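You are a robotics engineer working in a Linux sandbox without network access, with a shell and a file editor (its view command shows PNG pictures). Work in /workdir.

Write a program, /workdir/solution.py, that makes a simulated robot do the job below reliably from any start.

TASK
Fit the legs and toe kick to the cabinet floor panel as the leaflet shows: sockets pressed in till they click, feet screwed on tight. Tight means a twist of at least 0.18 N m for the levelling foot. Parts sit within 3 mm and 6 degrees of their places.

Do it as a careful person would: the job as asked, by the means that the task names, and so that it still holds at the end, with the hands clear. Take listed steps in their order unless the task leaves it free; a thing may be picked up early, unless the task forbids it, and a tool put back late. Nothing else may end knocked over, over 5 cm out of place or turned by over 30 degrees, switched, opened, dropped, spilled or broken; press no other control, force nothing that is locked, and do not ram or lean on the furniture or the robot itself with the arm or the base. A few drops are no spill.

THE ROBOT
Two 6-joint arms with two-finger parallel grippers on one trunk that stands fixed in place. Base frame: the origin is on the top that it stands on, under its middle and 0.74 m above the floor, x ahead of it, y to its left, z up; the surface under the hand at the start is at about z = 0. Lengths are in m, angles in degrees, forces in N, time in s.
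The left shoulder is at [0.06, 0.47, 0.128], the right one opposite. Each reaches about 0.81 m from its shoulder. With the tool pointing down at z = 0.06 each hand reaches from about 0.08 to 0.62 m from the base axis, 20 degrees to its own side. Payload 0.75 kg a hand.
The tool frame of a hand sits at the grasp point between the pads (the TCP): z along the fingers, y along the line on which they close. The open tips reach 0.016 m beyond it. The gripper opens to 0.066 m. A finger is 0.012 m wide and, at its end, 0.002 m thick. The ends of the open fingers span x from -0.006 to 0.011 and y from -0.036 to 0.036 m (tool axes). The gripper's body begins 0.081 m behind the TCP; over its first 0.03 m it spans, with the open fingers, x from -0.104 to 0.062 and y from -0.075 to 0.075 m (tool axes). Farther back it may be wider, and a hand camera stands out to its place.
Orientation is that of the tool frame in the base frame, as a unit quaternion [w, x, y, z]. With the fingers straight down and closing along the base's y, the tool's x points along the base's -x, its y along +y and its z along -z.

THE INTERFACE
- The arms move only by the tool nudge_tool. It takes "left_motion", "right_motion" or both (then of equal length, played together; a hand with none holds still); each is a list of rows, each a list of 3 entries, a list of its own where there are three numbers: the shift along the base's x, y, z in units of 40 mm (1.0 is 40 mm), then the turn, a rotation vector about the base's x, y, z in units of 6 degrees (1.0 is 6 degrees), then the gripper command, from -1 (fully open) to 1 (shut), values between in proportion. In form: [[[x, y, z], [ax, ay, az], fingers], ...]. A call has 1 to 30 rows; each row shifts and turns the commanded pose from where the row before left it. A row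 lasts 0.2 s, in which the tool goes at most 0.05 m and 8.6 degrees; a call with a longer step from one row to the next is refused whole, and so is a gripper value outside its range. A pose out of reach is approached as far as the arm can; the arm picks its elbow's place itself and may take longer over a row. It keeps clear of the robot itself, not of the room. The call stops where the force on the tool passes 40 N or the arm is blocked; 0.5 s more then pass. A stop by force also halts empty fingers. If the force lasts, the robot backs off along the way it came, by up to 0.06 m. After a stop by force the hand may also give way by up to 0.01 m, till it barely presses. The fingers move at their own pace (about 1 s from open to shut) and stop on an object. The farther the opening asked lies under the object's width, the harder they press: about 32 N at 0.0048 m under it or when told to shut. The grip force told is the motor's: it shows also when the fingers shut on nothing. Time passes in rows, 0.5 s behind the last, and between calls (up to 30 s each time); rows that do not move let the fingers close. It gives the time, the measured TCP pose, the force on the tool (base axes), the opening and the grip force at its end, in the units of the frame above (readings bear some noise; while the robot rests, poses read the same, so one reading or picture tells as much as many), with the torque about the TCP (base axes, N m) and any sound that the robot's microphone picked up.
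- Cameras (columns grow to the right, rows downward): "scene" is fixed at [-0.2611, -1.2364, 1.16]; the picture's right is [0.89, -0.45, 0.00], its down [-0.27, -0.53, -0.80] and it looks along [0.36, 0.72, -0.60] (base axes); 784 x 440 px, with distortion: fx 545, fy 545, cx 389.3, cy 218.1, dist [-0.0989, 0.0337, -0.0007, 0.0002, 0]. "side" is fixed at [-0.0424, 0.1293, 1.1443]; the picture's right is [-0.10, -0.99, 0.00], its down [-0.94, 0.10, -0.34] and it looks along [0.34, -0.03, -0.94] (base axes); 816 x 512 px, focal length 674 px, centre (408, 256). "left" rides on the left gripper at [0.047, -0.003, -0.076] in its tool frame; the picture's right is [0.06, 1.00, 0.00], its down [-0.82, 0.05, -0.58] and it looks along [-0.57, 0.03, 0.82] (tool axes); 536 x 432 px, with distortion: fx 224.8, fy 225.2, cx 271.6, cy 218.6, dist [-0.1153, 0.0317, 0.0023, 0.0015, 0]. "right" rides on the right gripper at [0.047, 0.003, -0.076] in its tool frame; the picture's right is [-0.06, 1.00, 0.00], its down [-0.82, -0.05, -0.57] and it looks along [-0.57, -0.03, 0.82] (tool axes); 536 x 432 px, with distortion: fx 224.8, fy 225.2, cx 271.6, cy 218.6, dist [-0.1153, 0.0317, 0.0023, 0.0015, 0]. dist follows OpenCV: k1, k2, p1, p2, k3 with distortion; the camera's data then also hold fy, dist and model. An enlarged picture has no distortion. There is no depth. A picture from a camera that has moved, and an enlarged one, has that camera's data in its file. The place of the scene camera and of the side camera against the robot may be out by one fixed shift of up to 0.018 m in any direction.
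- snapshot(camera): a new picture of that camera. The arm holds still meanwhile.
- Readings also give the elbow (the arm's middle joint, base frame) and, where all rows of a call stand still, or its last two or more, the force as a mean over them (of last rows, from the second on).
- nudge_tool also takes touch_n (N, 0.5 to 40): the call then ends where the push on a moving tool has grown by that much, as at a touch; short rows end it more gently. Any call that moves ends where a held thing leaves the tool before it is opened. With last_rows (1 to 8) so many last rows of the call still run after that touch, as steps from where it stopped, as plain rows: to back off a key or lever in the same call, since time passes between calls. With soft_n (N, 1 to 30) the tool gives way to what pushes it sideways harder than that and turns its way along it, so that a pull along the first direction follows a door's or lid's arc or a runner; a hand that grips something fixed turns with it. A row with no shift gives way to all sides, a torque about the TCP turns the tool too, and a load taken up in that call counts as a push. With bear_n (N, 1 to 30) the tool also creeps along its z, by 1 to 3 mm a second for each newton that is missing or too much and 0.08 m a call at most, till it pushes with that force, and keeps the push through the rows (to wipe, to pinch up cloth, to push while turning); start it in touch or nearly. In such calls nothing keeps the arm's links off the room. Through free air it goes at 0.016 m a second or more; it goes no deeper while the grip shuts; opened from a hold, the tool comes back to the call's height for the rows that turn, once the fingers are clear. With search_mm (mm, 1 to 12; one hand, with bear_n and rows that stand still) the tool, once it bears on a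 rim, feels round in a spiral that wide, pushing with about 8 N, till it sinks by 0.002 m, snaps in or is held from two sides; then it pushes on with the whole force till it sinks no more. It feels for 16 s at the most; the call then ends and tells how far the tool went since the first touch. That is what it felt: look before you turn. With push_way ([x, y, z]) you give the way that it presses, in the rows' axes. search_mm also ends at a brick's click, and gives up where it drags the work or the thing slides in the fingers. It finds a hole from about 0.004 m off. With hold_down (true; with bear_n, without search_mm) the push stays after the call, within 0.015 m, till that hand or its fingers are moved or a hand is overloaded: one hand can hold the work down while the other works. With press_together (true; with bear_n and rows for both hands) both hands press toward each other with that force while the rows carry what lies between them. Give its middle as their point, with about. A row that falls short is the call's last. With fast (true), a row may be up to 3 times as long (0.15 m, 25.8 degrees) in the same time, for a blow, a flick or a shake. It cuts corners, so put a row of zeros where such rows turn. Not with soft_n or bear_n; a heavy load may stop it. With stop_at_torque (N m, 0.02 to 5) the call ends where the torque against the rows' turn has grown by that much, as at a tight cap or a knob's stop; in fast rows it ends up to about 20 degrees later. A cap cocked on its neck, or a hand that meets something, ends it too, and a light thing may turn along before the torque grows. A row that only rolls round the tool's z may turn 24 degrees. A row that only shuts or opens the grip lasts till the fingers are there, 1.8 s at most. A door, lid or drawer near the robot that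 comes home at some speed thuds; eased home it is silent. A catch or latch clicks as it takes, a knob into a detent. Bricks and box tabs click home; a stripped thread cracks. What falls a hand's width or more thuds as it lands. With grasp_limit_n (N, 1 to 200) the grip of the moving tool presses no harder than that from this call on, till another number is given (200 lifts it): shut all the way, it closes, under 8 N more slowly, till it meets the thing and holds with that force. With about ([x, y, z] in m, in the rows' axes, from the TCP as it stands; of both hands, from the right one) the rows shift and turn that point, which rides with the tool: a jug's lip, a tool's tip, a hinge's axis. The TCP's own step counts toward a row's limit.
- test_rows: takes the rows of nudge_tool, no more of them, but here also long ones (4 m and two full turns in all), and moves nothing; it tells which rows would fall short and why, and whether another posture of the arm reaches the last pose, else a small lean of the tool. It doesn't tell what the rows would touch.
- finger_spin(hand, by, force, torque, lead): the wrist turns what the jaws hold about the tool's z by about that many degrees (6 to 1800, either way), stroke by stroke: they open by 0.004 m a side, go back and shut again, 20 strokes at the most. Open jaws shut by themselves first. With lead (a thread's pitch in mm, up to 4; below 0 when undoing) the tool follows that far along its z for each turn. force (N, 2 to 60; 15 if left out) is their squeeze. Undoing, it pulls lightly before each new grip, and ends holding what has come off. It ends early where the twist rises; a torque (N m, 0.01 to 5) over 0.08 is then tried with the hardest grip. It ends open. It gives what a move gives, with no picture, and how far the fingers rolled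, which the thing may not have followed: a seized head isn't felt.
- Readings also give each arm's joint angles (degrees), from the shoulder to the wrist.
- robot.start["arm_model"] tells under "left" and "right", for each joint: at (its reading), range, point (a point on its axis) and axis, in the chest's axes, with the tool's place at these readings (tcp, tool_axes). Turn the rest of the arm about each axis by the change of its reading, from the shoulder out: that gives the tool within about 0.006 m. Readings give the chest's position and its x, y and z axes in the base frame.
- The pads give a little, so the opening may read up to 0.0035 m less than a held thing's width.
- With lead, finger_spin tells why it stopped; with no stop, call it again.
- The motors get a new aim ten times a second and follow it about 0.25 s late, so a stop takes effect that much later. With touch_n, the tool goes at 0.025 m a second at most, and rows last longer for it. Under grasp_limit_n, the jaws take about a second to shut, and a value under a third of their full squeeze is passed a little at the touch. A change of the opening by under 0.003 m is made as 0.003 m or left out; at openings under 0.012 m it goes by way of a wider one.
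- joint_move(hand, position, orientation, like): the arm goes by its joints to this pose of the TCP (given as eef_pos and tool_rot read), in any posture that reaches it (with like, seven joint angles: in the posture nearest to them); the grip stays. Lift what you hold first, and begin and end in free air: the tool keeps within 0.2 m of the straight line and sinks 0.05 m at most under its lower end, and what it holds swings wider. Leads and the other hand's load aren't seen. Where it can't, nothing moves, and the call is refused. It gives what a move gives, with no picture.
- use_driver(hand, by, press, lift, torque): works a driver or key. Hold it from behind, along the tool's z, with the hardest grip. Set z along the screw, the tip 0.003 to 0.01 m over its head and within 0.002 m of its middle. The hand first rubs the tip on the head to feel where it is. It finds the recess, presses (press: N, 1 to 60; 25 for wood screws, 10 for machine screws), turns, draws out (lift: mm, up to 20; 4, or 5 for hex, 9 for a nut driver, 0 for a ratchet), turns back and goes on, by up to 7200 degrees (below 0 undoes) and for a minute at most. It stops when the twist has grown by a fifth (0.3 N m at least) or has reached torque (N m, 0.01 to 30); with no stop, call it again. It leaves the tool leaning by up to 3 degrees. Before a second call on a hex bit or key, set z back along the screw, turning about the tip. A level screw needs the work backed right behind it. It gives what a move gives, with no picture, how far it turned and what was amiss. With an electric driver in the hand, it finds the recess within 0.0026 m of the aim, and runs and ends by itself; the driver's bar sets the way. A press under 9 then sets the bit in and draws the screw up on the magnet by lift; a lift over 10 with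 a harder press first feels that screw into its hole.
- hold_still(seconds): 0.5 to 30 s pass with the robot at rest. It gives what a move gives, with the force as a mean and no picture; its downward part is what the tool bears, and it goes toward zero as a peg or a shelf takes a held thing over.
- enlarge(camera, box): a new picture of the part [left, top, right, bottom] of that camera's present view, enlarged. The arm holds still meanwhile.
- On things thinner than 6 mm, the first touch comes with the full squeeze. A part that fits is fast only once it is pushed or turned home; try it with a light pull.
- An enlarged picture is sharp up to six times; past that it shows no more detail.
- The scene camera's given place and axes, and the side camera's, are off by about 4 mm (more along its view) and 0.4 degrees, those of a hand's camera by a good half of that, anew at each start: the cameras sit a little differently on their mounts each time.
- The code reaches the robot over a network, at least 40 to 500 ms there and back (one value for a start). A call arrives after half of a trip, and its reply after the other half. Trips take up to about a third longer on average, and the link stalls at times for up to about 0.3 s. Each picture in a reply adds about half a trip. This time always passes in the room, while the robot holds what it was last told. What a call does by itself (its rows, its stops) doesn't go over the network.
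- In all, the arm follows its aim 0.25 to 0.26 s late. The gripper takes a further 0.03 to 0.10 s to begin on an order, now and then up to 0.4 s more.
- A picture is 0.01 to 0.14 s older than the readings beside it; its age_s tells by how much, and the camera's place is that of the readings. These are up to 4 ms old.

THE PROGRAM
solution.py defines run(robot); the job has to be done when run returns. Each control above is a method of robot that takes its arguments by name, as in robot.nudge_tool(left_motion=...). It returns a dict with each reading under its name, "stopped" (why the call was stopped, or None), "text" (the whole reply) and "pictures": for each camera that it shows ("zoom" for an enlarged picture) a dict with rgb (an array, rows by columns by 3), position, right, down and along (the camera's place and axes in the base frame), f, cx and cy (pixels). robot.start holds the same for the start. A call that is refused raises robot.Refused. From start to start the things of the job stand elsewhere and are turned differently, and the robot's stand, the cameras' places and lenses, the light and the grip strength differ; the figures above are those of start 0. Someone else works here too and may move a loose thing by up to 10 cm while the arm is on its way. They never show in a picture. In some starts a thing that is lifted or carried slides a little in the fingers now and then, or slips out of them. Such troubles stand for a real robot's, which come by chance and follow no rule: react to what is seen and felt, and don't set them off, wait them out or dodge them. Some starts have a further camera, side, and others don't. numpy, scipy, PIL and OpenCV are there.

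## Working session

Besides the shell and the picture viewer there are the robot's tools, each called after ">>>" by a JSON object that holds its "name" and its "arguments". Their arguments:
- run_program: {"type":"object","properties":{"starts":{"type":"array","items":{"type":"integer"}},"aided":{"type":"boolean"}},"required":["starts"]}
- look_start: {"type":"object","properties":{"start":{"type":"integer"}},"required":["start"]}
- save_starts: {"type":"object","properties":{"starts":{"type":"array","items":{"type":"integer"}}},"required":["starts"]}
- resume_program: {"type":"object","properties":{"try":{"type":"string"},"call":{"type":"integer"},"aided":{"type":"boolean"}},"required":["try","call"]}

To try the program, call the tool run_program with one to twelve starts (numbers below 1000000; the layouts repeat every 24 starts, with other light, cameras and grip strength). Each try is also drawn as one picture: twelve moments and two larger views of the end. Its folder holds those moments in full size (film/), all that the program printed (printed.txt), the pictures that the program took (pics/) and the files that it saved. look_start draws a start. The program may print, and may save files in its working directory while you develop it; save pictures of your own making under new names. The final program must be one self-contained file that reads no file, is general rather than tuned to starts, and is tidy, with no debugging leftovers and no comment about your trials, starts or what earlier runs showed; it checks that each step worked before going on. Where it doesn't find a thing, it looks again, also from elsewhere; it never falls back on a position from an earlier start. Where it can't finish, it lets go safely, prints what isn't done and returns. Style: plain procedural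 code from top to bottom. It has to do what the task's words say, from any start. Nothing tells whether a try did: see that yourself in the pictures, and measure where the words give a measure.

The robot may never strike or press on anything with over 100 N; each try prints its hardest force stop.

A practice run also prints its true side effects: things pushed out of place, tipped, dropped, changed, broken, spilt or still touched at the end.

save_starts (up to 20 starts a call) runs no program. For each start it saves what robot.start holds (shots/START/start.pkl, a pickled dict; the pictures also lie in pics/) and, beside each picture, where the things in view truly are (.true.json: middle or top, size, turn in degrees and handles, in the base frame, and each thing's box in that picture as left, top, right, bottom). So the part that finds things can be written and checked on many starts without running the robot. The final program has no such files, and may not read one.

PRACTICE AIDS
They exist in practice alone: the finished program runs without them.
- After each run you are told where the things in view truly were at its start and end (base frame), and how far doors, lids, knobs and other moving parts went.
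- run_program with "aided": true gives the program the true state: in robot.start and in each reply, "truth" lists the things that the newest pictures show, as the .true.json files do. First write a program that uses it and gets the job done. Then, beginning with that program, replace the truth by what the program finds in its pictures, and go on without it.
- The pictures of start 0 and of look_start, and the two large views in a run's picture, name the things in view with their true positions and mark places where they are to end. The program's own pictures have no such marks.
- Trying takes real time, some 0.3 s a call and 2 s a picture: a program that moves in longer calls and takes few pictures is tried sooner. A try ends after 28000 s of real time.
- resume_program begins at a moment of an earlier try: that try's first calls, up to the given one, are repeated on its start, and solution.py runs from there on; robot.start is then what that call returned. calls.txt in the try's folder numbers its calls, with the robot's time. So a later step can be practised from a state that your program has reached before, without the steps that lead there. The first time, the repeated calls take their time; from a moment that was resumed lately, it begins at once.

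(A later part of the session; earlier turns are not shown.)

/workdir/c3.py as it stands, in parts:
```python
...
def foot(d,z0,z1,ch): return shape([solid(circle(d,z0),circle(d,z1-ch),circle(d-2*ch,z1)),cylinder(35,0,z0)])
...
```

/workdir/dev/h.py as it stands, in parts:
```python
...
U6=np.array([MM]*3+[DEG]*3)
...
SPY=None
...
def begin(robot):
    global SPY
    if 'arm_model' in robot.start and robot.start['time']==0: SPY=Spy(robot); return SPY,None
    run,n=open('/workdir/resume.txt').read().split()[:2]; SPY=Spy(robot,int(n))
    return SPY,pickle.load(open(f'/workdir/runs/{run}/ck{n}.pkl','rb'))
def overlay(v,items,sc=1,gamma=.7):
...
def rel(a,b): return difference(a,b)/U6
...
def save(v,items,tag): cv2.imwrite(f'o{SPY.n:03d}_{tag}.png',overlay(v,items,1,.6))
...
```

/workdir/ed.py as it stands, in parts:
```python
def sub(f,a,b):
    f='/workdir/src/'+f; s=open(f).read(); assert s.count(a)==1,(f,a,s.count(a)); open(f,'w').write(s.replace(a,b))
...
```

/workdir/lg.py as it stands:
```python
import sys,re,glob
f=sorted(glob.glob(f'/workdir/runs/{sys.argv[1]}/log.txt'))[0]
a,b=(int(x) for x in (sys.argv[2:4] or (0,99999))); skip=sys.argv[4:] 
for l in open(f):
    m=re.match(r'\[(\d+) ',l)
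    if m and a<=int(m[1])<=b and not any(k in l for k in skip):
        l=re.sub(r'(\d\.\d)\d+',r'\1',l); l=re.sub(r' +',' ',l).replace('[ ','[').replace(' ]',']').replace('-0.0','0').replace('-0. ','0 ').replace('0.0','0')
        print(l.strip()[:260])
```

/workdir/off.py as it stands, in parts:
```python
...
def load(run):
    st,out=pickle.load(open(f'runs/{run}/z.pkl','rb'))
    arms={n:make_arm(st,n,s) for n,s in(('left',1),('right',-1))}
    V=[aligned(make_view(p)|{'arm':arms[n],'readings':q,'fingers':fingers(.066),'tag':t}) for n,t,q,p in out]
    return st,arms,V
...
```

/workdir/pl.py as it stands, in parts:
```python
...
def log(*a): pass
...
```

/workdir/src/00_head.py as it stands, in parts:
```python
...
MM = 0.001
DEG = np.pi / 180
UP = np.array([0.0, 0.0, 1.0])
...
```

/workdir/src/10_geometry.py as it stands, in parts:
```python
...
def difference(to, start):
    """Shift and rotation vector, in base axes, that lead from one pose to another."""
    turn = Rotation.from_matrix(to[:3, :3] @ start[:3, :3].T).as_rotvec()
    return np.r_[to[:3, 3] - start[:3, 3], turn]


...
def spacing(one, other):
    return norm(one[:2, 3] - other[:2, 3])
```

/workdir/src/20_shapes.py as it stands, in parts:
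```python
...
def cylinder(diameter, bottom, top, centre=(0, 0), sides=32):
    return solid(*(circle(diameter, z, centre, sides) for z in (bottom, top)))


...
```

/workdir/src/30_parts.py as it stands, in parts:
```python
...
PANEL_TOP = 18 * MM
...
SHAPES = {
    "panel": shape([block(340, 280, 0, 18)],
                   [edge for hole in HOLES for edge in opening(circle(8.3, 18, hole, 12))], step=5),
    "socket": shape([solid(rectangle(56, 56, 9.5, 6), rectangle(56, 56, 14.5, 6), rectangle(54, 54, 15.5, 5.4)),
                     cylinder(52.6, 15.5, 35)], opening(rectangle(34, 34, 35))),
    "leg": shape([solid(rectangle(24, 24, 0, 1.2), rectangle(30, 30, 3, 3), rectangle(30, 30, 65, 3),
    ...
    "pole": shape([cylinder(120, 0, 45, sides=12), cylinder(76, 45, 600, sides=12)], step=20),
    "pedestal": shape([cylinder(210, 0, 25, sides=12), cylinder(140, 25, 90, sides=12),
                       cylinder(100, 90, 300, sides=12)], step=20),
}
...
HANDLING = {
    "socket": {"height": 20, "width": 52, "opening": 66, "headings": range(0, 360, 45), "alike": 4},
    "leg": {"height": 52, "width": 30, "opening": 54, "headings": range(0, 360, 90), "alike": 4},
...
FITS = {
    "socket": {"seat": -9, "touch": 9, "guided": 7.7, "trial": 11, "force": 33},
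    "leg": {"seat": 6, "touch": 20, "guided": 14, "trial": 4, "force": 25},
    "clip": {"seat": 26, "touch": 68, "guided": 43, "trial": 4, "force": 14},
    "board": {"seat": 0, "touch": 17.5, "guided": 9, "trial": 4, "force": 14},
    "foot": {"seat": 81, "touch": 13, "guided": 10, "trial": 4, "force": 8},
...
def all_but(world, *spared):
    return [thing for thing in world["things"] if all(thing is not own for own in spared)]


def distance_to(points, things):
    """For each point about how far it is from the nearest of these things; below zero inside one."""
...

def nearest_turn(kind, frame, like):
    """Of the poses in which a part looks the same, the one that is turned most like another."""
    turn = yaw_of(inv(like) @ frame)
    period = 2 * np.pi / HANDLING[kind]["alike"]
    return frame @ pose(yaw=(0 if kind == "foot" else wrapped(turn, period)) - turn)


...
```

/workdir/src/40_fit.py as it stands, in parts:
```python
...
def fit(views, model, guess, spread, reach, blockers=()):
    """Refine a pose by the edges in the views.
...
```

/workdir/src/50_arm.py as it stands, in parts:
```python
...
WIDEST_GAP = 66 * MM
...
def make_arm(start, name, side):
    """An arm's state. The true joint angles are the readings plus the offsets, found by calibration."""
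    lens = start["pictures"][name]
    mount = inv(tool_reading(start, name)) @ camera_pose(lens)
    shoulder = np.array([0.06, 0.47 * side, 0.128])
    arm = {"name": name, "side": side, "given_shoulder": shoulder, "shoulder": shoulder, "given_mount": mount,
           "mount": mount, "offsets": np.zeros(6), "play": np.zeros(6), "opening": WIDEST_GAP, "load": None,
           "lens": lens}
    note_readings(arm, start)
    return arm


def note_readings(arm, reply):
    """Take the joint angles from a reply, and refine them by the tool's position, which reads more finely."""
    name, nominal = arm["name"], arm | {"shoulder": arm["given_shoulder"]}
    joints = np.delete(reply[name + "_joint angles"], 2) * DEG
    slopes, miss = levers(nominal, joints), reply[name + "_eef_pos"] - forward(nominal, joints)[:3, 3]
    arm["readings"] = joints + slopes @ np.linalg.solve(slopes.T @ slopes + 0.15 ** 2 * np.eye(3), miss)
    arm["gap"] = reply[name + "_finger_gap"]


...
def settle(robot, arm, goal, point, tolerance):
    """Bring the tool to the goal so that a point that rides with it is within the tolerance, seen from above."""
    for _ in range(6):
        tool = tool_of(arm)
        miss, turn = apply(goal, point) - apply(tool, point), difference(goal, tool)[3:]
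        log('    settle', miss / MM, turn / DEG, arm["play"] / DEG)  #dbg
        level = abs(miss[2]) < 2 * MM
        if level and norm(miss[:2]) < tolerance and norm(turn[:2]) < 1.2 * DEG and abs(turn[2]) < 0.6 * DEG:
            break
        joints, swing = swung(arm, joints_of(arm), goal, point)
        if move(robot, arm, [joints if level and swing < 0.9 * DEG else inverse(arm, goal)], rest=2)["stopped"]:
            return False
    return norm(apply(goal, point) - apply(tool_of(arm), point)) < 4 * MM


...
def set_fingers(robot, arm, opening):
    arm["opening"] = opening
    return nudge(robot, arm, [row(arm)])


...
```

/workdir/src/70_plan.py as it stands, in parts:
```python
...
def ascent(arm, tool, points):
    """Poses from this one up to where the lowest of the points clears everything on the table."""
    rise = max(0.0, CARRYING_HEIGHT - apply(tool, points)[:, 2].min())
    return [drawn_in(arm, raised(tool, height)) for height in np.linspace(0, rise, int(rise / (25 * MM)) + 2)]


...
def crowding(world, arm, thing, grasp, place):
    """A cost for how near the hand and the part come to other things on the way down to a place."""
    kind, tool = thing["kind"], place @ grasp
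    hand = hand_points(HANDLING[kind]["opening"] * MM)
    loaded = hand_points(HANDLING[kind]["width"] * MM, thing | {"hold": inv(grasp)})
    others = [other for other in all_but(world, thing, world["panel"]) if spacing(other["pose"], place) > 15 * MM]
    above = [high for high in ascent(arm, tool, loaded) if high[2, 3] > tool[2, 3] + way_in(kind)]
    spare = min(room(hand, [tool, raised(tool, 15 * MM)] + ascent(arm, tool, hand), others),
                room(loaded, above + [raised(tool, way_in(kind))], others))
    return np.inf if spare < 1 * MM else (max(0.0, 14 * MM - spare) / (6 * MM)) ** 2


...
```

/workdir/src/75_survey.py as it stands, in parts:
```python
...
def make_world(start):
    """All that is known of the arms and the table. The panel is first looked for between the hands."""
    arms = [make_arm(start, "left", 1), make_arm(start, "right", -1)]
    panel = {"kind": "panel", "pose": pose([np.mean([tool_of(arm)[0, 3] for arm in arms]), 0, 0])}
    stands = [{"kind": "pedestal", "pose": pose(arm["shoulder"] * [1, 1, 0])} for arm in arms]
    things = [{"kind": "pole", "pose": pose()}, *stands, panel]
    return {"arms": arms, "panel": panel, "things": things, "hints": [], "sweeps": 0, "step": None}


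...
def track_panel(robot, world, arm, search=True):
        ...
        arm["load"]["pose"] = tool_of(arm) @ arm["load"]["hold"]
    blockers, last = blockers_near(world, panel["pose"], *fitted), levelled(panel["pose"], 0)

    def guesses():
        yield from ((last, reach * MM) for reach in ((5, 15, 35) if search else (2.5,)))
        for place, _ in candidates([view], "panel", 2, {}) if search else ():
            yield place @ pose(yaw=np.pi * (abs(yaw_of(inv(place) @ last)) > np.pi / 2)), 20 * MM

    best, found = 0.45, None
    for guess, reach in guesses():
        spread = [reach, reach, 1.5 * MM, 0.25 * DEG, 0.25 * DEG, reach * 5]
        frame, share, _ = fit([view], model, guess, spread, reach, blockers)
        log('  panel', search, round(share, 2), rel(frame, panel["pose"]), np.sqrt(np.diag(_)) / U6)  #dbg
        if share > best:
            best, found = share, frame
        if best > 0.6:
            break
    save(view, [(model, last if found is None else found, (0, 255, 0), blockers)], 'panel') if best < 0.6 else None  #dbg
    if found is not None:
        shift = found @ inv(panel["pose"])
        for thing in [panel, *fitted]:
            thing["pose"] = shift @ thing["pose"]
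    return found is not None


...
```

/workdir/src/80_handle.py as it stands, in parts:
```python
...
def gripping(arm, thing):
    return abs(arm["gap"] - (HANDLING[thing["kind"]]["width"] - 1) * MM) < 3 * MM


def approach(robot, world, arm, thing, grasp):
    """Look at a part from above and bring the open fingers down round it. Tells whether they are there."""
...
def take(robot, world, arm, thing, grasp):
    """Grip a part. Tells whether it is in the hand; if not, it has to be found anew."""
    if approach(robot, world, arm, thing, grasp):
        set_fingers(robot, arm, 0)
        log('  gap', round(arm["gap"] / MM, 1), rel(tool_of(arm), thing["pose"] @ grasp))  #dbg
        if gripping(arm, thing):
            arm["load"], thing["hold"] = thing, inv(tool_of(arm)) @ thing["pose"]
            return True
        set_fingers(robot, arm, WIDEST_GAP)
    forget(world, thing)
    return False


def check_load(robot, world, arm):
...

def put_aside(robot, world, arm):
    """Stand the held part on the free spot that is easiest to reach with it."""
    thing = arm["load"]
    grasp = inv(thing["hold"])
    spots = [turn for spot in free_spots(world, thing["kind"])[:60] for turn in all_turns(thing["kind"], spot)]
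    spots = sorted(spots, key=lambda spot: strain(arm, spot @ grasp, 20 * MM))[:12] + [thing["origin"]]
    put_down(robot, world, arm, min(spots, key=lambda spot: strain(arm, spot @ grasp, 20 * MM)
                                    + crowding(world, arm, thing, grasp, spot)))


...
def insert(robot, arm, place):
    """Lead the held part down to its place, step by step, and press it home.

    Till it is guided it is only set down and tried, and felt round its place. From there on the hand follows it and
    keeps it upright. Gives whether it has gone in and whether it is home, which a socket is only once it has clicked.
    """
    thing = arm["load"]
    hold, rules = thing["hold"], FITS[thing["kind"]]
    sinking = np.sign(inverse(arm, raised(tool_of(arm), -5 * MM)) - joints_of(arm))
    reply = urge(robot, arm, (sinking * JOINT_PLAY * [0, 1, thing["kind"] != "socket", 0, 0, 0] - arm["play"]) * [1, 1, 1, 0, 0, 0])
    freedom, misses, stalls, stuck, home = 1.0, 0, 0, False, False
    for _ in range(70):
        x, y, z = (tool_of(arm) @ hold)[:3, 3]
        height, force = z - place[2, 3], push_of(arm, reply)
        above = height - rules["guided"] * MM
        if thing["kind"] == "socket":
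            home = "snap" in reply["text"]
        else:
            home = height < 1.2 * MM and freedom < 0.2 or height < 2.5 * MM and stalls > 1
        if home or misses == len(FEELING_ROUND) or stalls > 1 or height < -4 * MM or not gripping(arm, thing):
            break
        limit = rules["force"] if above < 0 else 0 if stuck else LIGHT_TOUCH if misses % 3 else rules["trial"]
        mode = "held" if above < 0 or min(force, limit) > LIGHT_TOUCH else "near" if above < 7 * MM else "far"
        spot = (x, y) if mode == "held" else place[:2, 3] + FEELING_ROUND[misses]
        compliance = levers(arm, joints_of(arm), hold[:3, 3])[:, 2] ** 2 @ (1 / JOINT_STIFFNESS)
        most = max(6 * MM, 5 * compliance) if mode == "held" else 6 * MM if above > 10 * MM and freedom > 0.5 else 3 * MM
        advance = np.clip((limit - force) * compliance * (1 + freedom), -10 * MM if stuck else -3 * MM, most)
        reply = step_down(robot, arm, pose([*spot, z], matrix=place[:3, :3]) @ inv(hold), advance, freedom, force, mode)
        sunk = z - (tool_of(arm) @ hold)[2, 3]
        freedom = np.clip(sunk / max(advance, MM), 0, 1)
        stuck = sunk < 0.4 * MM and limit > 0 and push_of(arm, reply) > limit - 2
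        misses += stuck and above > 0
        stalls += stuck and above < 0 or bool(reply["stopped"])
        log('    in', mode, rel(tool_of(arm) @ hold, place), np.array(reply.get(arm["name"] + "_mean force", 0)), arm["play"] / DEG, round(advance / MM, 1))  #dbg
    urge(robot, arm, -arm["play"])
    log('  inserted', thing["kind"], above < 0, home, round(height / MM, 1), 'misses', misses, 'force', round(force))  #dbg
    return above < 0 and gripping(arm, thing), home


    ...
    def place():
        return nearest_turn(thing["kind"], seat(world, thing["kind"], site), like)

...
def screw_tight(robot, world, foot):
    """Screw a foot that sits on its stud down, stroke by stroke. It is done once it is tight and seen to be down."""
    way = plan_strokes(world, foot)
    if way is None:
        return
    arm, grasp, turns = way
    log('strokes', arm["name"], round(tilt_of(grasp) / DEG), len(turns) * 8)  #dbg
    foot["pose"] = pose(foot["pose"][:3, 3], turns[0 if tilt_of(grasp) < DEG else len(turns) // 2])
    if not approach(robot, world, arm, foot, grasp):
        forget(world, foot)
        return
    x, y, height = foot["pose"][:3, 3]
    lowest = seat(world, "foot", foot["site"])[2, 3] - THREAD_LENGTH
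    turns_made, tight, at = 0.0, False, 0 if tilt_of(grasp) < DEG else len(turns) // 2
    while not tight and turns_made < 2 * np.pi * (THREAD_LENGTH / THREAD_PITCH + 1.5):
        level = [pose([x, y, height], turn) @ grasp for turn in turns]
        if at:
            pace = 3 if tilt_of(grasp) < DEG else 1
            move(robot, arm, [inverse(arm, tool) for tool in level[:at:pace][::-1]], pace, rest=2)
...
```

View /workdir/v/a.png

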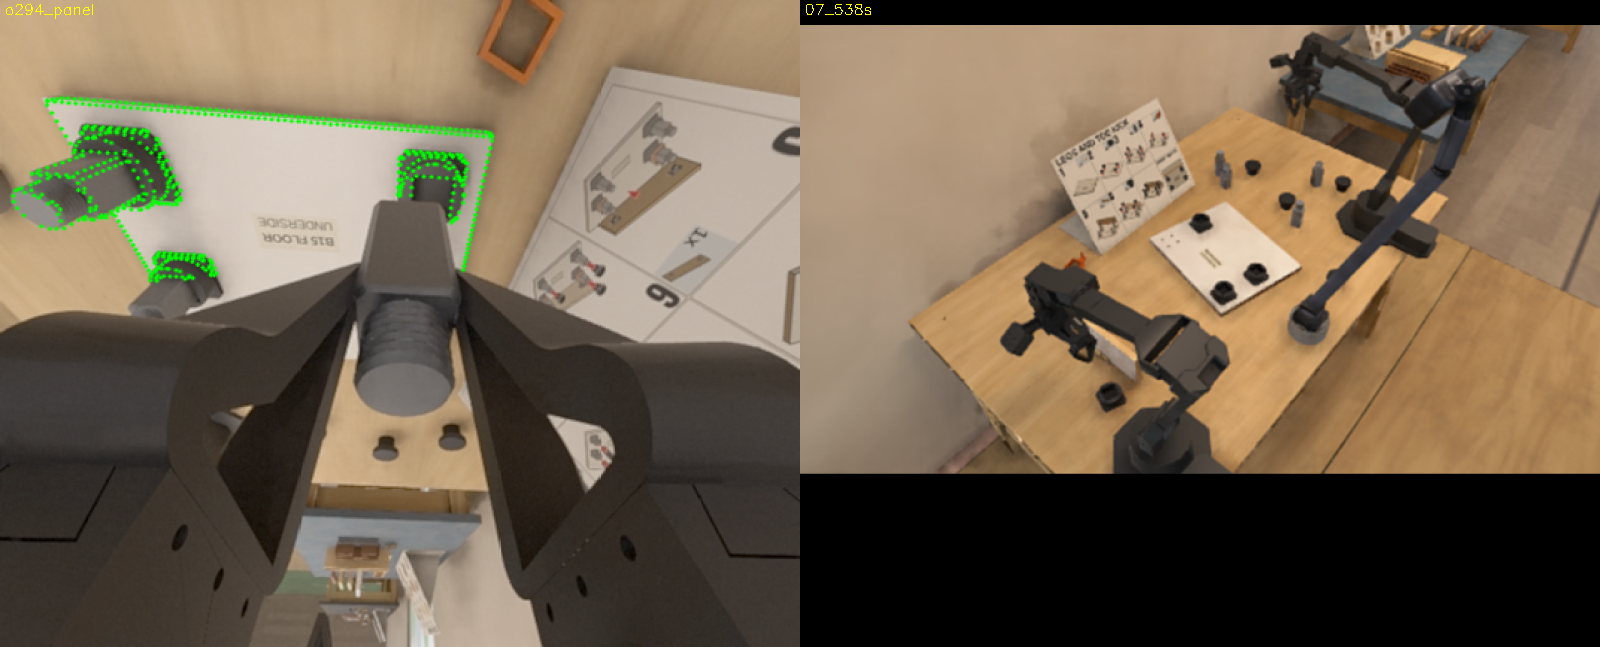

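```bash
cd /workdir; python - <<'E'
from ed import *
sub('30_parts.py','"socket": {"height": 20,','"socket": {"height": 22,')
sub('30_parts.py','"guided": 14, "trial": 4,','"guided": 14, "trial": 9,')
sub('30_parts.py','''cylinder(140, 25, 90, sides=12),
                       cylinder(100, 90, 300, sides=12)]''','''cylinder(185, 25, 110, sides=12),
                       cylinder(145, 110, 300, sides=12)]''')
# panel judged by its own edges
sub('75_survey.py','''    best, found = 0.45, None
    for guess, reach in guesses():
        spread = [reach, reach, 1.5 * MM, 0.25 * DEG, 0.25 * DEG, reach * 5]
        frame, share, _ = fit([view], model, guess, spread, reach, blockers)
        log('  panel', search, round(share, 2), rel(frame, panel["pose"]), np.sqrt(np.diag(_)) / U6)  #dbg
        if share > best:
            best, found = share, frame
        if best > 0.6:
            break
    save(view, [(model, last if found is None else found, (0, 255, 0), blockers)], 'panel') if best < 0.6 else None  #dbg
''','''    best, found = 0.55, None
    for guess, reach in guesses():
        spread = [reach, reach, 1.5 * MM, 0.25 * DEG, 0.25 * DEG, reach * 5]
        frame, share, _ = fit([view], model, guess, spread, reach, blockers)
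        own = [(SHAPES[thing["kind"]]["solids"], frame @ inv(panel["pose"]) @ thing["pose"], 1.5 * MM) for thing in fitted]
        quality = (fit([view], SHAPES["panel"], frame, [1e-5] * 6, MM, blockers + own)[1] + min(1, 2 * share)) / 2
        log('  panel', search, round(quality, 2), round(share, 2), rel(frame, panel["pose"]), np.sqrt(np.diag(_)) / U6)  #dbg
        if quality > best:
            best, found = quality, frame
        if best > 0.8:
            break
    save(view, [(model, last if found is None else found, (0, 255, 0), blockers)], 'panel') if best < 0.8 else None  #dbg
''')
sub('75_survey.py','"hints": [], "sweeps": 0,','"snags": [], "hints": [], "sweeps": 0,')
sub('70_plan.py','''    """A cost for how near the hand and the part come to other things on the way down to a place."""''','''    """A cost for how near the hand and the part come to other things on the way down to a place, and for earlier
    failures there with much the same grasp."""''')
sub('70_plan.py','''    others = [other for other in all_but(world, thing, world["panel"]) if spacing(other["pose"], place) > 15 * MM]
''','''    others = [other for other in all_but(world, thing, world["panel"]) if spacing(other["pose"], place) > 15 * MM]
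    beside = [world["panel"]] * (distance_to([place[:3, 3] * [1, 1, 0] + 9 * MM * UP], [world["panel"]])[0] > 0)
''')
sub('70_plan.py','''ascent(arm, tool, hand), others),''','''ascent(arm, tool, hand), others + beside),''')
sub('70_plan.py','''    return np.inf if spare < 1 * MM else (max(0.0, 14 * MM - spare) / (6 * MM)) ** 2
''','''    offsets = [difference(tool, failed) for name, failed in world["snags"] if name == arm["name"]]
    failures = sum(norm(offset[:3]) < 25 * MM and norm(offset[3:]) < 20 * DEG for offset in offsets)
    return np.inf if spare < 1 * MM else (max(0.0, 14 * MM - spare) / (6 * MM)) ** 2 + 6 * failures
''')
sub('70_plan.py','''    beside = [world["panel"]] * (distance_to([place[:3, 3] * [1, 1, 0] + 9 * MM * UP], [world["panel"]])[0] > 0)
''','''    beside = [] if over_panel(world, place) else [world["panel"]]
''')
sub('30_parts.py','def nearest_turn','''def over_panel(world, frame):
    return distance_to([[*frame[:2, 3], PANEL_TOP / 2]], [world["panel"]])[0] < 0


def nearest_turn''')
sub('80_handle.py','''        set_fingers(robot, arm, WIDEST_GAP)
    forget(world, thing)
    return False
''','''        set_fingers(robot, arm, WIDEST_GAP)
    world["snags"].append((arm["name"], thing["pose"] @ grasp))
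    forget(world, thing)
    return False
''')
sub('80_handle.py','''            break
    put_aside(robot, world, arm)
''','''            break
    world["snags"].append((arm["name"], place() @ inv(thing["hold"])))
    log('  failed to fit')  #dbg
    put_aside(robot, world, arm)
''')
sub('50_arm.py','''        if level and norm(miss[:2]) < tolerance and''','''        log('    short:', [l for l in SPY.last["text"].split("\\n") if 'joints allow' in l or 'short' in l]) if norm(miss) > 12 * MM else None  #dbg
        if norm(miss) > 12 * MM or level and norm(miss[:2]) < tolerance and''')
sub('50_arm.py','''    note_readings(arm, reply)
    if reply["stopped"]:''','''    note_readings(arm, reply)
    arm["clicked"] |= "snap" in reply["text"]
    if reply["stopped"]:''')
sub('50_arm.py','''           "lens": lens}''','''           "clicked": False, "lens": lens}''')
sub('80_handle.py','''    hold, rules = thing["hold"], FITS[thing["kind"]]
''','''    hold, rules, arm["clicked"] = thing["hold"], FITS[thing["kind"]], False
''')
sub('80_handle.py','''            home = "snap" in reply["text"]
''','''            home = arm["clicked"]
''')
sub('80_handle.py','''        limit = rules["force"] if above < 0 else''','''        limit = rules["force"] * (1 + 0.3 * stalls) if above < 0 else''')
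sub('80_handle.py','''    return above < 0 and gripping(arm, thing), home
''','''    return above < 0 and gripping(arm, thing), home or arm["clicked"]
''')
sub('80_handle.py','''    if not approach(robot, world, arm, foot, grasp):
''','''    if not approach(robot, world, arm, foot, grasp):
        world["snags"].append((arm["name"], foot["pose"] @ grasp))
''')
E
cat >> dev/h.py <<'E'
_forget=forget
LOST=[0]
def forget(world,thing):
    LOST[0]+=1; _forget(world,thing)
    if LOST[0]>5: raise SystemError('too many losses')
_aside=put_aside
def put_aside(*a):
    LOST[0]+=1; _aside(*a)
    if LOST[0]>5: raise SystemError('too many losses')
E
python - <<'E'
import re
s=open('/workdir/dev/h.py').read()
s=s.replace("""    return SPY,pickle.load(open(f'/workdir/runs/{run}/ck{n}.pkl','rb'))""","""    w=pickle.load(open(f'/workdir/runs/{run}/ck{n}.pkl','rb')); w.setdefault('snags',[])
    for a in w['arms']: a.setdefault('clicked',False)
    return SPY,w""")
open('/workdir/dev/h.py','w').write(s)
E
python build.py dev/h.py dev/m.py; (OMP_NUM_THREADS=1 timeout 500 python pl.py 21 3 8 18 20 > /tmp/a.txt &  OMP_NUM_THREADS=1 timeout 500 python pl.py 2 9 6 7 11 >/tmp/b.txt; wait); cat /tmp/a.txt /tmp/b.txt;  python lg.py 027_start0 0 9999 checkpoint settle "    in " found gap snap| cut -c1-200 | grep  "plan\|inserted\|lost\|call\|spare\|screwed\|strokes"
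```

```text
21 sL0 sL0 s>L0 sR0 sL16(9) lR0 lR0 lR0 lR24(8) cL0 c>L8 cR0 b>L0 bR0 fR0 [L0:320] fR0 [R0:320] fR8 [L0:320] fR24(9) [R32:112] 14
3 sL0 sL0 s>L0 sR0 s>L0 sR0 lR0 lR0 l>R0 lL0 l>R0 lL0 cL0 c>L0 cR0 b>L0(6) bR8 fR0 [R0:320] fR0 [R0:320] f>R0 fL0 [L0:320] f>R0 fL0 [L0:320] 19
8 sL0 sL0 sL0 sL8 lR0 lR0 lL8 l>R0 lL0 cL0 c>L0 cR0 bL0 fR0 [R0:320] fR0 [R0:320] f>R0 fL0 [L0:320] f>R0 fL0 [L0:320] 23
18 sL0 sL0 sL0 sL0 lR0 lR0 l>R0 lL0 l>R0 lL0 cL0 cL0 bL0 fR0 [L0:320] fR8 [L0:320] fL16 [L0:320] f>R0 fL8 [L0:320] 23
20 sL0 sL0 sL0 s>L0 sR0 lR0 lR0 l>R0 lL0 lL24(8) cL0 c>L24(13) cR0 bL0 fR0 [R0:320] fR0 [R0:320] f>R0 fL0 [L0:320] NOPLAN foot 23
2 sL0 sL0 sL0 s>L0 sR0 lR0 lR0 lR0 l>R0 lL8 cL8 c>L8 cR0 b>L0 bR0 fR0 [R0:320] fR0 [L0:320] fR8 [R0:320] f>R0(7) fL16 [L24:144] 10
9 sL0 sL0 s>L0 sR0 s>L0 sR0 lR0 lR0 lR8 l>R8 lL0 cL0 c>L0 cR0 b>L0(6) bR0 fR0 [R0:320] fR0 [R0:320] fR8 [L0:320] f>R0 fL0 [L0:320] 14
6 sL0 sL0 s>L0 sR0 s>L0 sR0 lR0 lR0 l>R0 lL0 l>R0 lL0 cL0 c>L0 cR0 bL0 fR0 [R0:320] fR0 [R0:320] f>R0 fL0 [L0:320] f>R0 fL0 [L0:320] 26
7 sL0 sL0 sL0 sL0 lR0 lR0 l>R0 lL0 l>R16(7) lL0 cL0 c>L8(9) cR0 bL0 fL0 [L0:320] fR0 [L0:320] fR0 [R0:320] f>R0 fL0 [L0:320] 13
11 sL0 sL0 sL0 sL0 lL0 lL0 lR0 lL24(8) cL0 c>L0 cR0 bL0 fR0 [L0:320] fR0 [R0:320] f>R0 fL0 [L0:320] f>R0 fL0 [L0:320] 22
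[65 156] plan socket 0 0 left 0 [0.1 0.2 -0.] [0.2 0.2 0]
[88 203] inserted socket True True -0.4 misses 0 force 15
[92 206] plan socket 0 0 left 0 [0.3 0.6 -0.] [0.3 0.2 0]
[113 245] inserted socket True True -0.6 misses 0 force 16
[117 248] plan socket 0 0 left 0 [0.4 0.3 -0.] [0.2 0 0]
[152 303] inserted socket True True -1.0 misses 4 force 16
[156 306] plan socket 1.2 1.2 left 0 [0.3 0.4 -0.] [0.3 0 0]
[179 353] inserted socket True True -0.7 misses 0 force 16
[183 356] plan leg 0 0 right 0 [0.4 -0.3 -0.] [0.2 0 0]
[203 393] inserted leg True True -0.3 misses 0 force 11
[207 396] plan leg 1.1 1.1 right 8 [0.3 -0.2 -0.] [0.3 0 0]
[230 434] inserted leg True True -0.4 misses 0 force 10
[234 438] plan leg inf 3.2 right 0 [0.4 -0.1 0.] [0.1 0 0.]
[248 471] plan leg 0 0 left 0 [0.1 0 -0.] [0.3 0.2 0]
[271 514] inserted leg True True -0.1 misses 0 force 13
[275 517] plan leg inf 3.0 right 0 [0.4 -0.2 -0.] [0.1 0 0.]
[288 545] plan leg 0 0 left 0 [0.1 0 -0.] [0.2 0.2 0]
[313 589] inserted leg True True -0.4 misses 0 force 14
[317 592] plan clip 0.6 0.6 left 0 [0.4 0.3 0.] [0.3 0.2 0]
[350 657] inserted clip True True -0.4 misses 0 force 13
[354 660] plan clip inf 8.7 left 16 [0.2 0.3 -0.] [0.1 0 0.]
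[368 688] plan clip 1.2 1.2 left 8 [0.1 0 -0.] [0.3 0 0]
[404 746] inserted clip True True -0.6 misses 0 force 9
[408 749] plan board 2.4 2.4 left 0 [0.3 0.5 0] [0.4 0.1 0]
[427 783] inserted board True True -0.7 misses 0 force 5
[431 786] plan foot 0 0 right 0 [0.2 -0.2 -0.] [0.2 0 0.1]
[455 827] inserted foot True True -0.2 misses 0 force 7
[459 830] strokes left 0 320
[488 920] call nudge_tool {'stop_at_torque': 0.2} | stopped in row 21 (left hand): the torque grew by the amount asked; the commanded pose is now the measured one
[494 925] screwed True 1088 0.8 True ([0.3, 0.1, 0], -89.0, 0, [0, 0])
[494 925] plan foot 1.0 1.0 left 8 [0.1 -0.1 -0.] [0.2 0.2 0.1]
[515 958] inserted foot True True -0.1 misses 0 force 7
[519 961] strokes left 0 320
[545 1046] call nudge_tool {'stop_at_torque': 0.2} | stopped in row 20 (left hand): the torque grew by the amount asked; the commanded pose is now the measured one
[552 1053] screwed True 1088 0.8 True ([0.3, 0.1, 0], -89.0, 0, [0, 0])
[552 1053] plan foot 1.2 1.2 right 8 [0.2 -0.1 -0.] [0.3 0 0.1]
[576 1094] inserted foot True True 0.5 misses 0 force 6
[580 1097] strokes left 16 152
[642 1280] call nudge_tool {'stop_at_torque': 0.2} | stopped in row 19 (left hand): the torque grew by the amount asked; the commanded pose is now the measured one
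[649 1287] screwed True 1096 0.6 True ([0.3, 0.1, 0], -89.0, 0, [0, 0])
[649 1287] plan foot inf 3.2 right 0 [0.4 -0.3 -0.] [0.1 0 0.]
[662 1318] plan foot 0 0 left 0 [0.1 0 -0.] [0.3 0.2 0.1]
[681 1355] inserted foot True True 0.2 misses 0 force 9
[685 1357] strokes left 0 320
[713 1441] call nudge_tool {'stop_at_torque': 0.2} | stopped in row 20 (left hand): the torque grew by the amount asked; the commanded pose is now the measured one
[719 1447] screwed True 1088 1.1 True ([0.3, 0.1, 0], -89.0, 0, [0, 0])
```

```bash
cd /workdir; echo "027_start21 192" > resume.txt
```

```text
(no output)
```

>>> {"name": "resume_program", "arguments": {"try": "027_start21", "call": 192, "aided": true}}

```text
start 21: the program ran to its end; ended at 1646 s after 604 calls; force stops 0; side effects: none; picture: runs/028_start21/film.png
truly, at the start (base frame, m): cabinet floor panel middle [0.319, -0.066, 0.009], turned 166.0 degrees; square leg middle [0.51, -0.32, 0.044], turned -12.0 degrees; square leg middle [0.29, -0.52, 0.044], turned -124.0 degrees; square leg middle [0.567, -0.36, 0.044], turned -127.0 degrees; square leg middle [0.232, -0.312, 0.044], turned 103.0 degrees; toe kick clip middle [0.15, 0.255, 0.015], turned -73.0 degrees; toe kick clip middle [0.609, 0.227, 0.015], turned -169.0 degrees; toe kick board middle [0.38, 0.37, 0.056], turned 0.0 degrees; leg socket middle [0.256, 0.189, 0.018], turned -91.0 degrees; levelling foot middle [0.487, -0.436, 0.018], turned -2.0 degrees; leg socket middle [0.23, 0.454, 0.018], turned 160.0 degrees; levelling foot middle [0.211, -0.556, 0.018], turned 72.0 degrees; leg socket middle [0.394, 0.206, 0.018], turned -89.0 degrees; levelling foot middle [0.021, -0.175, 0.018], turned -96.0 degrees;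 leg socket middle [0.06, 0.153, 0.018], turned -15.0 degrees; levelling foot middle [0.302, -0.363, 0.018], turned 103.0 degrees
truly, at the end (base frame, m): cabinet floor panel middle [0.319, -0.064, 0.009], turned 166.0 degrees; square leg middle [0.222, 0.062, 0.068], turned 75.0 degrees; square leg middle [0.195, -0.045, 0.068], turned -15.0 degrees; square leg middle [0.464, 0.001, 0.068], turned -105.0 degrees; square leg middle [0.437, -0.106, 0.068], turned 164.0 degrees; toe kick clip middle [0.191, -0.057, 0.059], turned 165.0 degrees; toe kick clip middle [0.434, -0.118, 0.059], turned 164.0 degrees; toe kick board middle [0.304, -0.121, 0.064], turned 166.0 degrees; leg socket middle [0.195, -0.045, 0.027], turned -104.0 degrees; levelling foot middle [0.195, -0.045, 0.108], turned 69.0 degrees; leg socket middle [0.464, 0.001, 0.027], turned 166.0 degrees; levelling foot middle [0.464, 0.001, 0.108], turned -124.0 degrees; leg socket middle [0.222, 0.062, 0.027], turned -104.0 degrees; levelling foot middle [0.437, -0.106, 0.108], turned -157.0 degrees; leg socket middle [0.437, -0.106, 0.027], turned -14.0 degrees; levelling foot middle [0.222, 0.062, 0.108], turned 131.0 degrees
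```

```bash
cd /workdir; python lg.py 028_start21 0 9999 checkpoint settle "    in " found gap snap| cut -c1-170 | grep  "plan\|inserted\|lost\|call\|spare\|screwed\|strokes\|failed\|short\|turn\|down"; grep "panel" runs/028_start21/log.txt | awk '{print $4,$5,$6}' | tr '\n' ';'
```

```text
[192 399] plan socket 12.4 11.0 left 0 [0.2 0.4 -0.] [0.2 0 0]
[204 428] down [0.4 0.6 -1.2 0.4 0 0.3]
[207 431] plan socket 7.9 11.0 right 16 [0.2 0. 0] [0.4 0 0]
[230 475] inserted socket True True 0.1 misses 0 force 16
[234 478] plan leg 0 0 right 0 [0.2 -0.5 -0.] [0.2 0 0]
[253 513] inserted leg True True -0.2 misses 0 force 11
[257 517] plan leg 0 0 right 0 [0.2 -0.3 0.] [0.4 -0.1 0]
[282 558] inserted leg True False 2.6 misses 0 force 32
[296 577] inserted leg True True 0.4 misses 0 force 10
[300 582] plan leg 0.3 0.3 right 0 [0.5 -0.3 0.] [0.2 0 0]
[320 617] inserted leg True True 0 misses 0 force 7
[324 621] plan leg 8.2 11.4 right 24 [0.5 -0.3 -0.] [0.4 0 0]
[346 659] inserted leg True True 0 misses 0 force 7
[350 662] plan clip 0.2 0.2 left 0 [0.1 0.2 -0.] [0.2 0 0]
[385 724] inserted clip True True -0.5 misses 0 force 11
[389 726] plan clip inf 10.5 left 16 [0.6 0.2 -0.] [0.3 0 0]
[402 759] down [0.5 0.6 -1.7 0 0.1 0.2]
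[405 762] plan clip 1.2 1.2 right 8 [0.3 0 0] [0.4 -0.1 0]
[437 817] inserted clip True True -0.9 misses 0 force 8
[441 820] plan board inf 5.5 left 0 [0.3 0.3 0.] [0.2 0 0]
[444 830] lost board [0.3 0.3 0.]
[451 849] plan board inf 6.2 left 0 [0.3 0.3 0] [0.2 0 0]
[462 877] down [-0.1 -4. -1.0 -0.4 0 0]
[465 881] plan board 2.6 2.6 right 0 [0.2 0 0] [0.3 -0.1 0]
[491 928] inserted board True True 2.2 misses 0 force 19
[495 932] plan foot 0 0 right 0 [0.4 -0.4 -0.] [0.2 0 0.1]
[514 968] inserted foot True True 0 misses 0 force 6
[518 971] strokes left 0 320
[531 1010] turn 39 0.1 0 [1.9 -13.1 9.1] [-0.9 -0.3 2.1 -0.2 0 0.2]
[536 1028] turn 39 0.1 0 [-2.2 6. -4.4] [-1.2 1.7 1.2 -0.1 0 0]
[542 1047] turn 39 0.1 0 [-2.3 7.2 0.] [-0.8 1.6 2.8 -0.4 -0.3 0.2]
[546 1060] call nudge_tool {'stop_at_torque': 0.2} | stopped in row 21 (left hand): the torque grew by the amount asked; the commanded pose is now the measured one
[546 1060] turn 19 -0.1 0 [-3. 8.6 -4.1] [-2. 0.2 3.7 0 0.2 3.3]
[547 1062] turn 19 0.4 2 [1.5 -11.6 3.9] [-2.0 0.1 3.7 0 0.2 2.2]
[548 1063] turn 19 0.7 2 [-1.8 2.2 -2.] [-1.9 0.1 3.7 0 0.2 1.2]
[553 1067] screwed True 1088 -0.3 True ([0.3, 0, 0], 166.0, 0, [0, 0])
[553 1067] plan foot 0.1 0.1 right 0 [0 -0.1 0.] [0.4 -0.1 0.1]
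[575 1110] inserted foot True True -0.6 misses 0 force 9
[579 1113] strokes right 0 320
[586 1138] turn 39 0.1 0 [-1.1 -3.1 2.6] [-1.0 -0.4 2.1 0.3 -0.2 0.7]
[595 1162] turn 39 0.1 0 [4. 3.7 0.2] [-0.3 -1.5 1.2 0.1 0 -0.4]
[601 1180] turn 39 0.1 0 [1.9 1.1 5.7] [1.0 -2.2 0 0 0.2 -0.1]
[608 1197] call nudge_tool {'stop_at_torque': 0.2} | stopped in row 21 (right hand): the torque grew by the amount asked; the commanded pose is now the measured one
[608 1197] turn 19 0.1 0 [-1.5 -0.6 0.8] [0.6 -1.8 3.1 -0.2 -0.3 2.6]
[609 1199] turn 19 0.8 2 [0. -1.3 0.5] [0.4 -1.6 3.1 -0.4 -0.5 1.8]
[614 1202] screwed True 1088 -0.1 True ([0.3, 0, 0], 166.0, 0, [0, 0])
[614 1202] plan foot 1.1 1.1 right 8 [0.3 -0.3 -0.] [0.2 0 0.1]
[637 1241] inserted foot True True -0.9 misses 0 force 4
[641 1244] strokes left 0 320
[649 1273] turn 39 0.1 0 [-0.7 -2.3 6.4] [-1.0 -0.6 0.3 0 0 0.1]
[655 1292] turn 39 0.1 0 [-1.8 3.4 6.7] [-1.5 0.2 1.8 0.1 0 0.1]
[661 1314] turn 39 0.1 0 [-0.9 0.2 5.9] [-2.1 -0.7 1.1 0.3 -0.2 -0.2]
[666 1330] call nudge_tool {'stop_at_torque': 0.2} | stopped in row 21 (left hand): the torque grew by the amount asked; the commanded pose is now the measured one
[666 1330] turn 18 0 0 [2.7 -5.7 2.1] [-1.7 -2.2 1.2 -0.5 -0.1 -3.9]
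[667 1332] turn 19 0.6 2 [-4.1 4.1 -0.5] [-1.6 -2.1 1.2 -0.5 0 3.0]
[672 1336] screwed True 1088 -0.4 True ([0.3, 0, 0], 166.0, 0, [0, 0])
[672 1336] plan foot 8.7 11.5 right 24 [0.2 -0.5 -0.] [0.4 0 0.1]
[699 1390] inserted foot True True -0.4 misses 0 force 2
[703 1394] strokes right 32 104
[711 1414] turn 12 0.2 0 [-10. -18.9 0.2] [2.0 -1.1 2.3 -0.3 -0.5 0]
[715 1429] turn 12 0.2 0 [-9.1 -17.6 -1.] [0.5 -3.6 0 0.5 0 0.1]
[723 1451] turn 12 0 0 [-9.7 -17.8 -5.8] [-0.3 0.3 3.6 -0.3 -0.3 0.2]
[728 1469] turn 12 0.2 0 [-11.7 -19.7 0.1] [2.2 -0.9 1.5 -0.7 -0.3 -0.4]
[738 1493] turn 12 0 0 [-8.4 -17.9 -4.7] [1.0 -0.6 1.5 0 -0.4 -0.2]
[743 1510] turn 12 0.2 0 [-10.1 -19.9 -0.2] [1.4 -2.4 2.3 0 -0.2 -0.2]
[750 1529] turn 12 0.2 0 [-10.7 -19.1 -0.3] [0 -0.9 1.9 -0.2 -0.2 0.1]
[759 1551] turn 12 0 0 [-10.3 -18.3 -5.] [-0.9 0.4 2.6 -0.3 -0.7 -0.3]
[764 1569] turn 12 0 0 [-8.6 -17.5 0.1] [1.9 -0.9 3.5 -0.1 -0.4 0]
[768 1579] short: ["right joints allow a turn about the tool's z of: [230, -110]"]
[770 1588] turn 12 0 0 [-10.2 -18.3 -4.4] [0 -0.4 3.3 -0.4 -0.3 0]
[780 1614] turn 12 0.1 0 [-9.3 -16.8 0.1] [0.8 -0.8 1.6 -0.1 -0.2 0]
[784 1627] call nudge_tool {'stop_at_torque': 0.2} | stopped in row 7 (right hand): the torque grew by the amount asked; the commanded pose is now the measured one
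[784 1627] turn 3 0 0 [-7.1 -7.7 -1.4] [-0.8 1.9 0.4 0 -0.7 -2.0]
[785 1629] turn 3 0.3 2 [12.2 10. 2.5] [-0.7 2.0 0.4 -0.1 -0.7 -3.5]
[786 1630] turn 4 0.3 1 [11.1 9.9 2.8] [0 1.8 0.5 0 -0.6 2.6]
[787 1631] turn 4 0.3 2 [8. 6.8 0.9] [-0.2 2.5 0.7 -0.3 -0.6 0.4]
[788 1633] turn 4 0.3 2 [11.3 9.4 3.9] [0 2.3 0.6 -0.1 -0.5 -1.2]
[789 1634] turn 5 0.5 2 [2.8 -0.3 -2.4] [0.2 1.9 0.7 -0.1 -0.6 4.3]
[790 1636] turn 5 0.7 2 [11.7 9.5 3.9] [-0.6 2.6 0.5 -0.7 -1.2 3.5]
[795 1640] screwed True 1096 0.2 True ([0.3, 0, 0], 166.0, 0, [0, 0])
True 1.0 0.93;False 1.0 0.8;True 1.0 0.87;True 1.0 0.72;False 1.0 0.79;True 1.0 0.76;True 0.99 0.67;False 1.0 0.78;True 1.0 0.74;False 1.0 0.79;True 1.0 0.76;True 1.0 0.73;False 1.0 0.78;True 1.0 0.79;True 1.0 0.73;False 1.0 0.81;True 1.0 0.81;True 1.0 0.67;False 1.0 0.67;True 1.0 0.76;True 1.0 0.73;False 1.0 0.7;True 1.0 0.72;True 1.0 0.77;False 1.0 0.77;True 1.0 0.61;True 0.99 0.64;False 1.0 0.66;True 1.0 0.65;True 1.0 0.72;True 1.0 0.59;False 0.99 0.55;True 0.98 0.63;True 0.99 0.61;True 1.0 0.69;False 1.0 0.78;True 1.0 0.76;True 0.99 0.69;True 1.0 0.75;False 0.99 0.74;True 0.99 0.71;True 1.0 0.8;
```

```bash
cd /workdir; ls -l --time-style=full-iso runs/028_start21/ck*.pkl | awk '{print $7,$9}' | sort | sed -n '1p;5p;10p;15p;20p;25p;$p'; ls -l --time-style=full-iso runs/028_start21/{solution.py,film.png} | awk '{print $7,$9}';  for r in 027_start21 027_start2 027_start9 027_start0 026_start4 026_start12; do ls -l --time-style=full-iso runs/$r/ck*.pkl | awk '{print $7,$9}' | sort | sed -n '1p;$p'; done; python lg.py 028_start21 441 452 found;  python lg.py 028_start21 270 282 found | cut -c1-130; python lg.py 028_start21 478 495 found | cut -c1-130; uptime; free -m; df -h /workdir | tail -1
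```

```text
19:14:51.862894343 runs/028_start21/ck192.pkl
19:19:26.422033453 runs/028_start21/ck244.pkl
19:24:42.201890846 runs/028_start21/ck310.pkl
19:31:10.192512629 runs/028_start21/ck389.pkl
19:38:46.763212813 runs/028_start21/ck465.pkl
19:52:45.757709738 runs/028_start21/ck553.pkl
20:33:42.920135727 runs/028_start21/ck795.pkl
00:00:00.000000000 runs/028_start21/film.png
19:01:05.651716161 runs/028_start21/solution.py
17:32:55.973354191 runs/027_start21/ck61.pkl
18:07:02.432607492 runs/027_start21/ck529.pkl
17:32:55.136525613 runs/027_start2/ck66.pkl
18:13:34.564587496 runs/027_start2/ck686.pkl
17:33:05.928026161 runs/027_start9/ck62.pkl
18:17:46.989817185 runs/027_start9/ck559.pkl
17:33:07.220717696 runs/027_start0/ck65.pkl
18:51:49.576562186 runs/027_start0/ck719.pkl
15:57:38.815560604 runs/026_start4/ck61.pkl
17:09:50.777033782 runs/026_start4/ck781.pkl
15:58:28.168510474 runs/026_start12/ck73.pkl
16:36:53.609042653 runs/026_start12/ck591.pkl
[441 820] panel True 1.0 0.7 [0 0.2 -0.1 0 -0.1 0] [0.2 0.3 0.5 0.1 0.1 0.1]
[441 820] seated clip 0 True [-0.9 0.6 -0.6 0 0.1 0] ([0.3, 0, 0], 166.0, 0, [0, 0])
[441 820] checkpoint loop
[441 820] checkpoint loop
[441 820] plan board inf 5.5 left 0 [0.3 0.3 0.] [0.2 0 0]
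[444 830] seen board 0.6 [0 0 0.5 0 0 0.1]
[444 830] lost board [0.3 0.3 0.]
[444 830] look again at [0.3 0.3 0.]
[451 849] checkpoint loop
[451 849] plan board inf 6.2 left 0 [0.3 0.3 0] [0.2 0 0]
[271 542] in far [-0.1 -0.2 19.8 -0.1 0.2 -0.3] [2.1 2.2 4.0] [0 0.5 0.4 -0.1 0.1 -0.4] 3.0
[272 544] in near [-0.3 0.2 17.0 -0.2 0.3 0] [0.8 1.4 3.4] [0 0.6 0.3 -0.1 0.1 -0.4] 3.0
[273 545] in near [-0.2 0 13.5 -0.2 0.3 0] [1.8 2.3 3.6] [0 0.7 0. -0.2 0.5 -0.4] 3.0
[274 547] in held [0 0.7 3.8 -0.1 0.2 -0.1] [3.5 3.0 4.8] [0 0.2 0.4 0 -0.2 -0.1] 7.1
[275 548] in held [0 0.9 3.7 0.1 0 -0.1] [6.6 5.9 12.6] [0 0.5 1.1 0 -0.9 -0.1] 7.1
[276 550] in held [0 0.9 3.6 0.1 0 -0.1] [-0.4 -0.5 9.6] [0 1.3 1.2 0 0.2 -0.1] 7.1
[277 551] in held [0 0.9 3.5 0 0 -0.1] [-4.3 -4.2 14.3] [0 1.9 1.5 0 0.1 -0.1] 7.1
[278 552] in held [0 0.7 3.4 0 0 -0.1] [-1.3 -1.4 19.5] [0 2.5 1.7 0 0.1 -0.1] 7.1
[279 554] in held [-0.1 0.2 2.9 -0.1 0 -0.1] [-5.3 -5.8 22.8] [0 3.1 2.0 0 0 -0.1] 7.1
[280 555] in held [0 -0.1 2.6 -0.1 0 -0.1] [6.0 5.5 33.4] [0 3.6 2.4 0.1 -0.1 -0.1] 7.1
[281 557] in held [-0.2 0 2.6 -0.1 0 -0.1] [4.5 4.1 34.8] [0 3.7 2.7 0 -0.1 -0.2] 3.0
[282 558] inserted leg True False 2.6 misses 0 force 32
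[478 910] load 0.9 [-0.4 -0.1 -2.4 0 -0.2 -0.3] 15.6
[479 910] panel False 1.0 0.7 [0.3 -0.4 -0.4 0 0 0] [0.2 0.3 0.4 0.2 0.2 0.2]
[480 912] settle [-1.4 2.0 0] [-0.1 0.3 0.1] [0 0.5 -0.2 0 0 -0.1]
[481 914] settle [0 0.3 0.7] [-0.5 -0.1 0] [0 0.4 -0.3 0 0 -0.1]
[481 914] checkpoint over
[483 916] in far [-0.8 -1.2 15.3 0.5 0.3 0] [0.3 1.6 1.1] [0.1 0.4 0 -0.1 -0.3 0.2] 3.0
[484 918] in near [-0.5 -0.2 11.6 0.4 0.4 0.1] [-0.4 0.6 0.1] [0 0.3 0 -0.1 -0.3 0.2] 3.0
[485 919] in near [0.3 0.6 8.6 0.5 0.4 0] [0 1.5 0.5] [0 0.4 0 -0.1 -0.1 0.4] 3.0
[486 920] in held [1.4 0.1 3. 0.4 0.2 0.1] [0.9 1.6 1.5] [0.5 0.6 -0.2 -0.4 0.2 0.7] 6.0
[487 922] in held [1.4 -0.2 2.2 0.2 0.1 0.1] [-1.4 -4.8 7.6] [0.7 1.0 0.1 -0.2 -0.6 0.4] 6.0
[488 923] in held [1.4 -0.2 2.2 0.2 0.1 0.1] [0. -2.6 12.9] [0.8 1.7 0.4 -0.2 0 0.4] 6.0
[489 925] in held [1.6 -0.4 2.2 0 0 0.3] [0 -3.4 16.5] [0.9 2.1 0.6 0 0.1 0.4] 4.1
[490 926] in held [1.7 -0.6 2.2 0 0 0.3] [-0.5 -4.1 21.8] [0.9 2.6 0.8 0 0 0.2] 4.7
[491 928] inserted board True True 2.2 misses 0 force 19
[494 932] left 0.9 [0.4 0.6 -1.3 0 0.4 -0.1] ([0.3, -0.1, 0], 166.0, 0, [0, 0.1])
[495 932] panel True 1.0 0.6 [0.2 0.1 0.1 0 0 0.] [0.2 0.2 0.3 0.1 0.1 0.1]
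[495 932] seated board 0 True [1.8 0 0.8 0 0 0.1] ([0.3, 0, 0], 166.0, 0, [0, 0])
[495 932] checkpoint loop
[495 932] checkpoint loop
[495 932] plan foot 0 0 right 0 [0.4 -0.4 -0.] [0.2 0 0.1]
 20:35:57 up 10:57,  0 users,  load average: 0.04, 0.01, 0.00
               total        used        free      shared  buff/cache   available
Mem:            3984         311        3707          13         179        3673
Swap:              0           0           0
/dev/vda        252G  4.6G   77G   6% /
```

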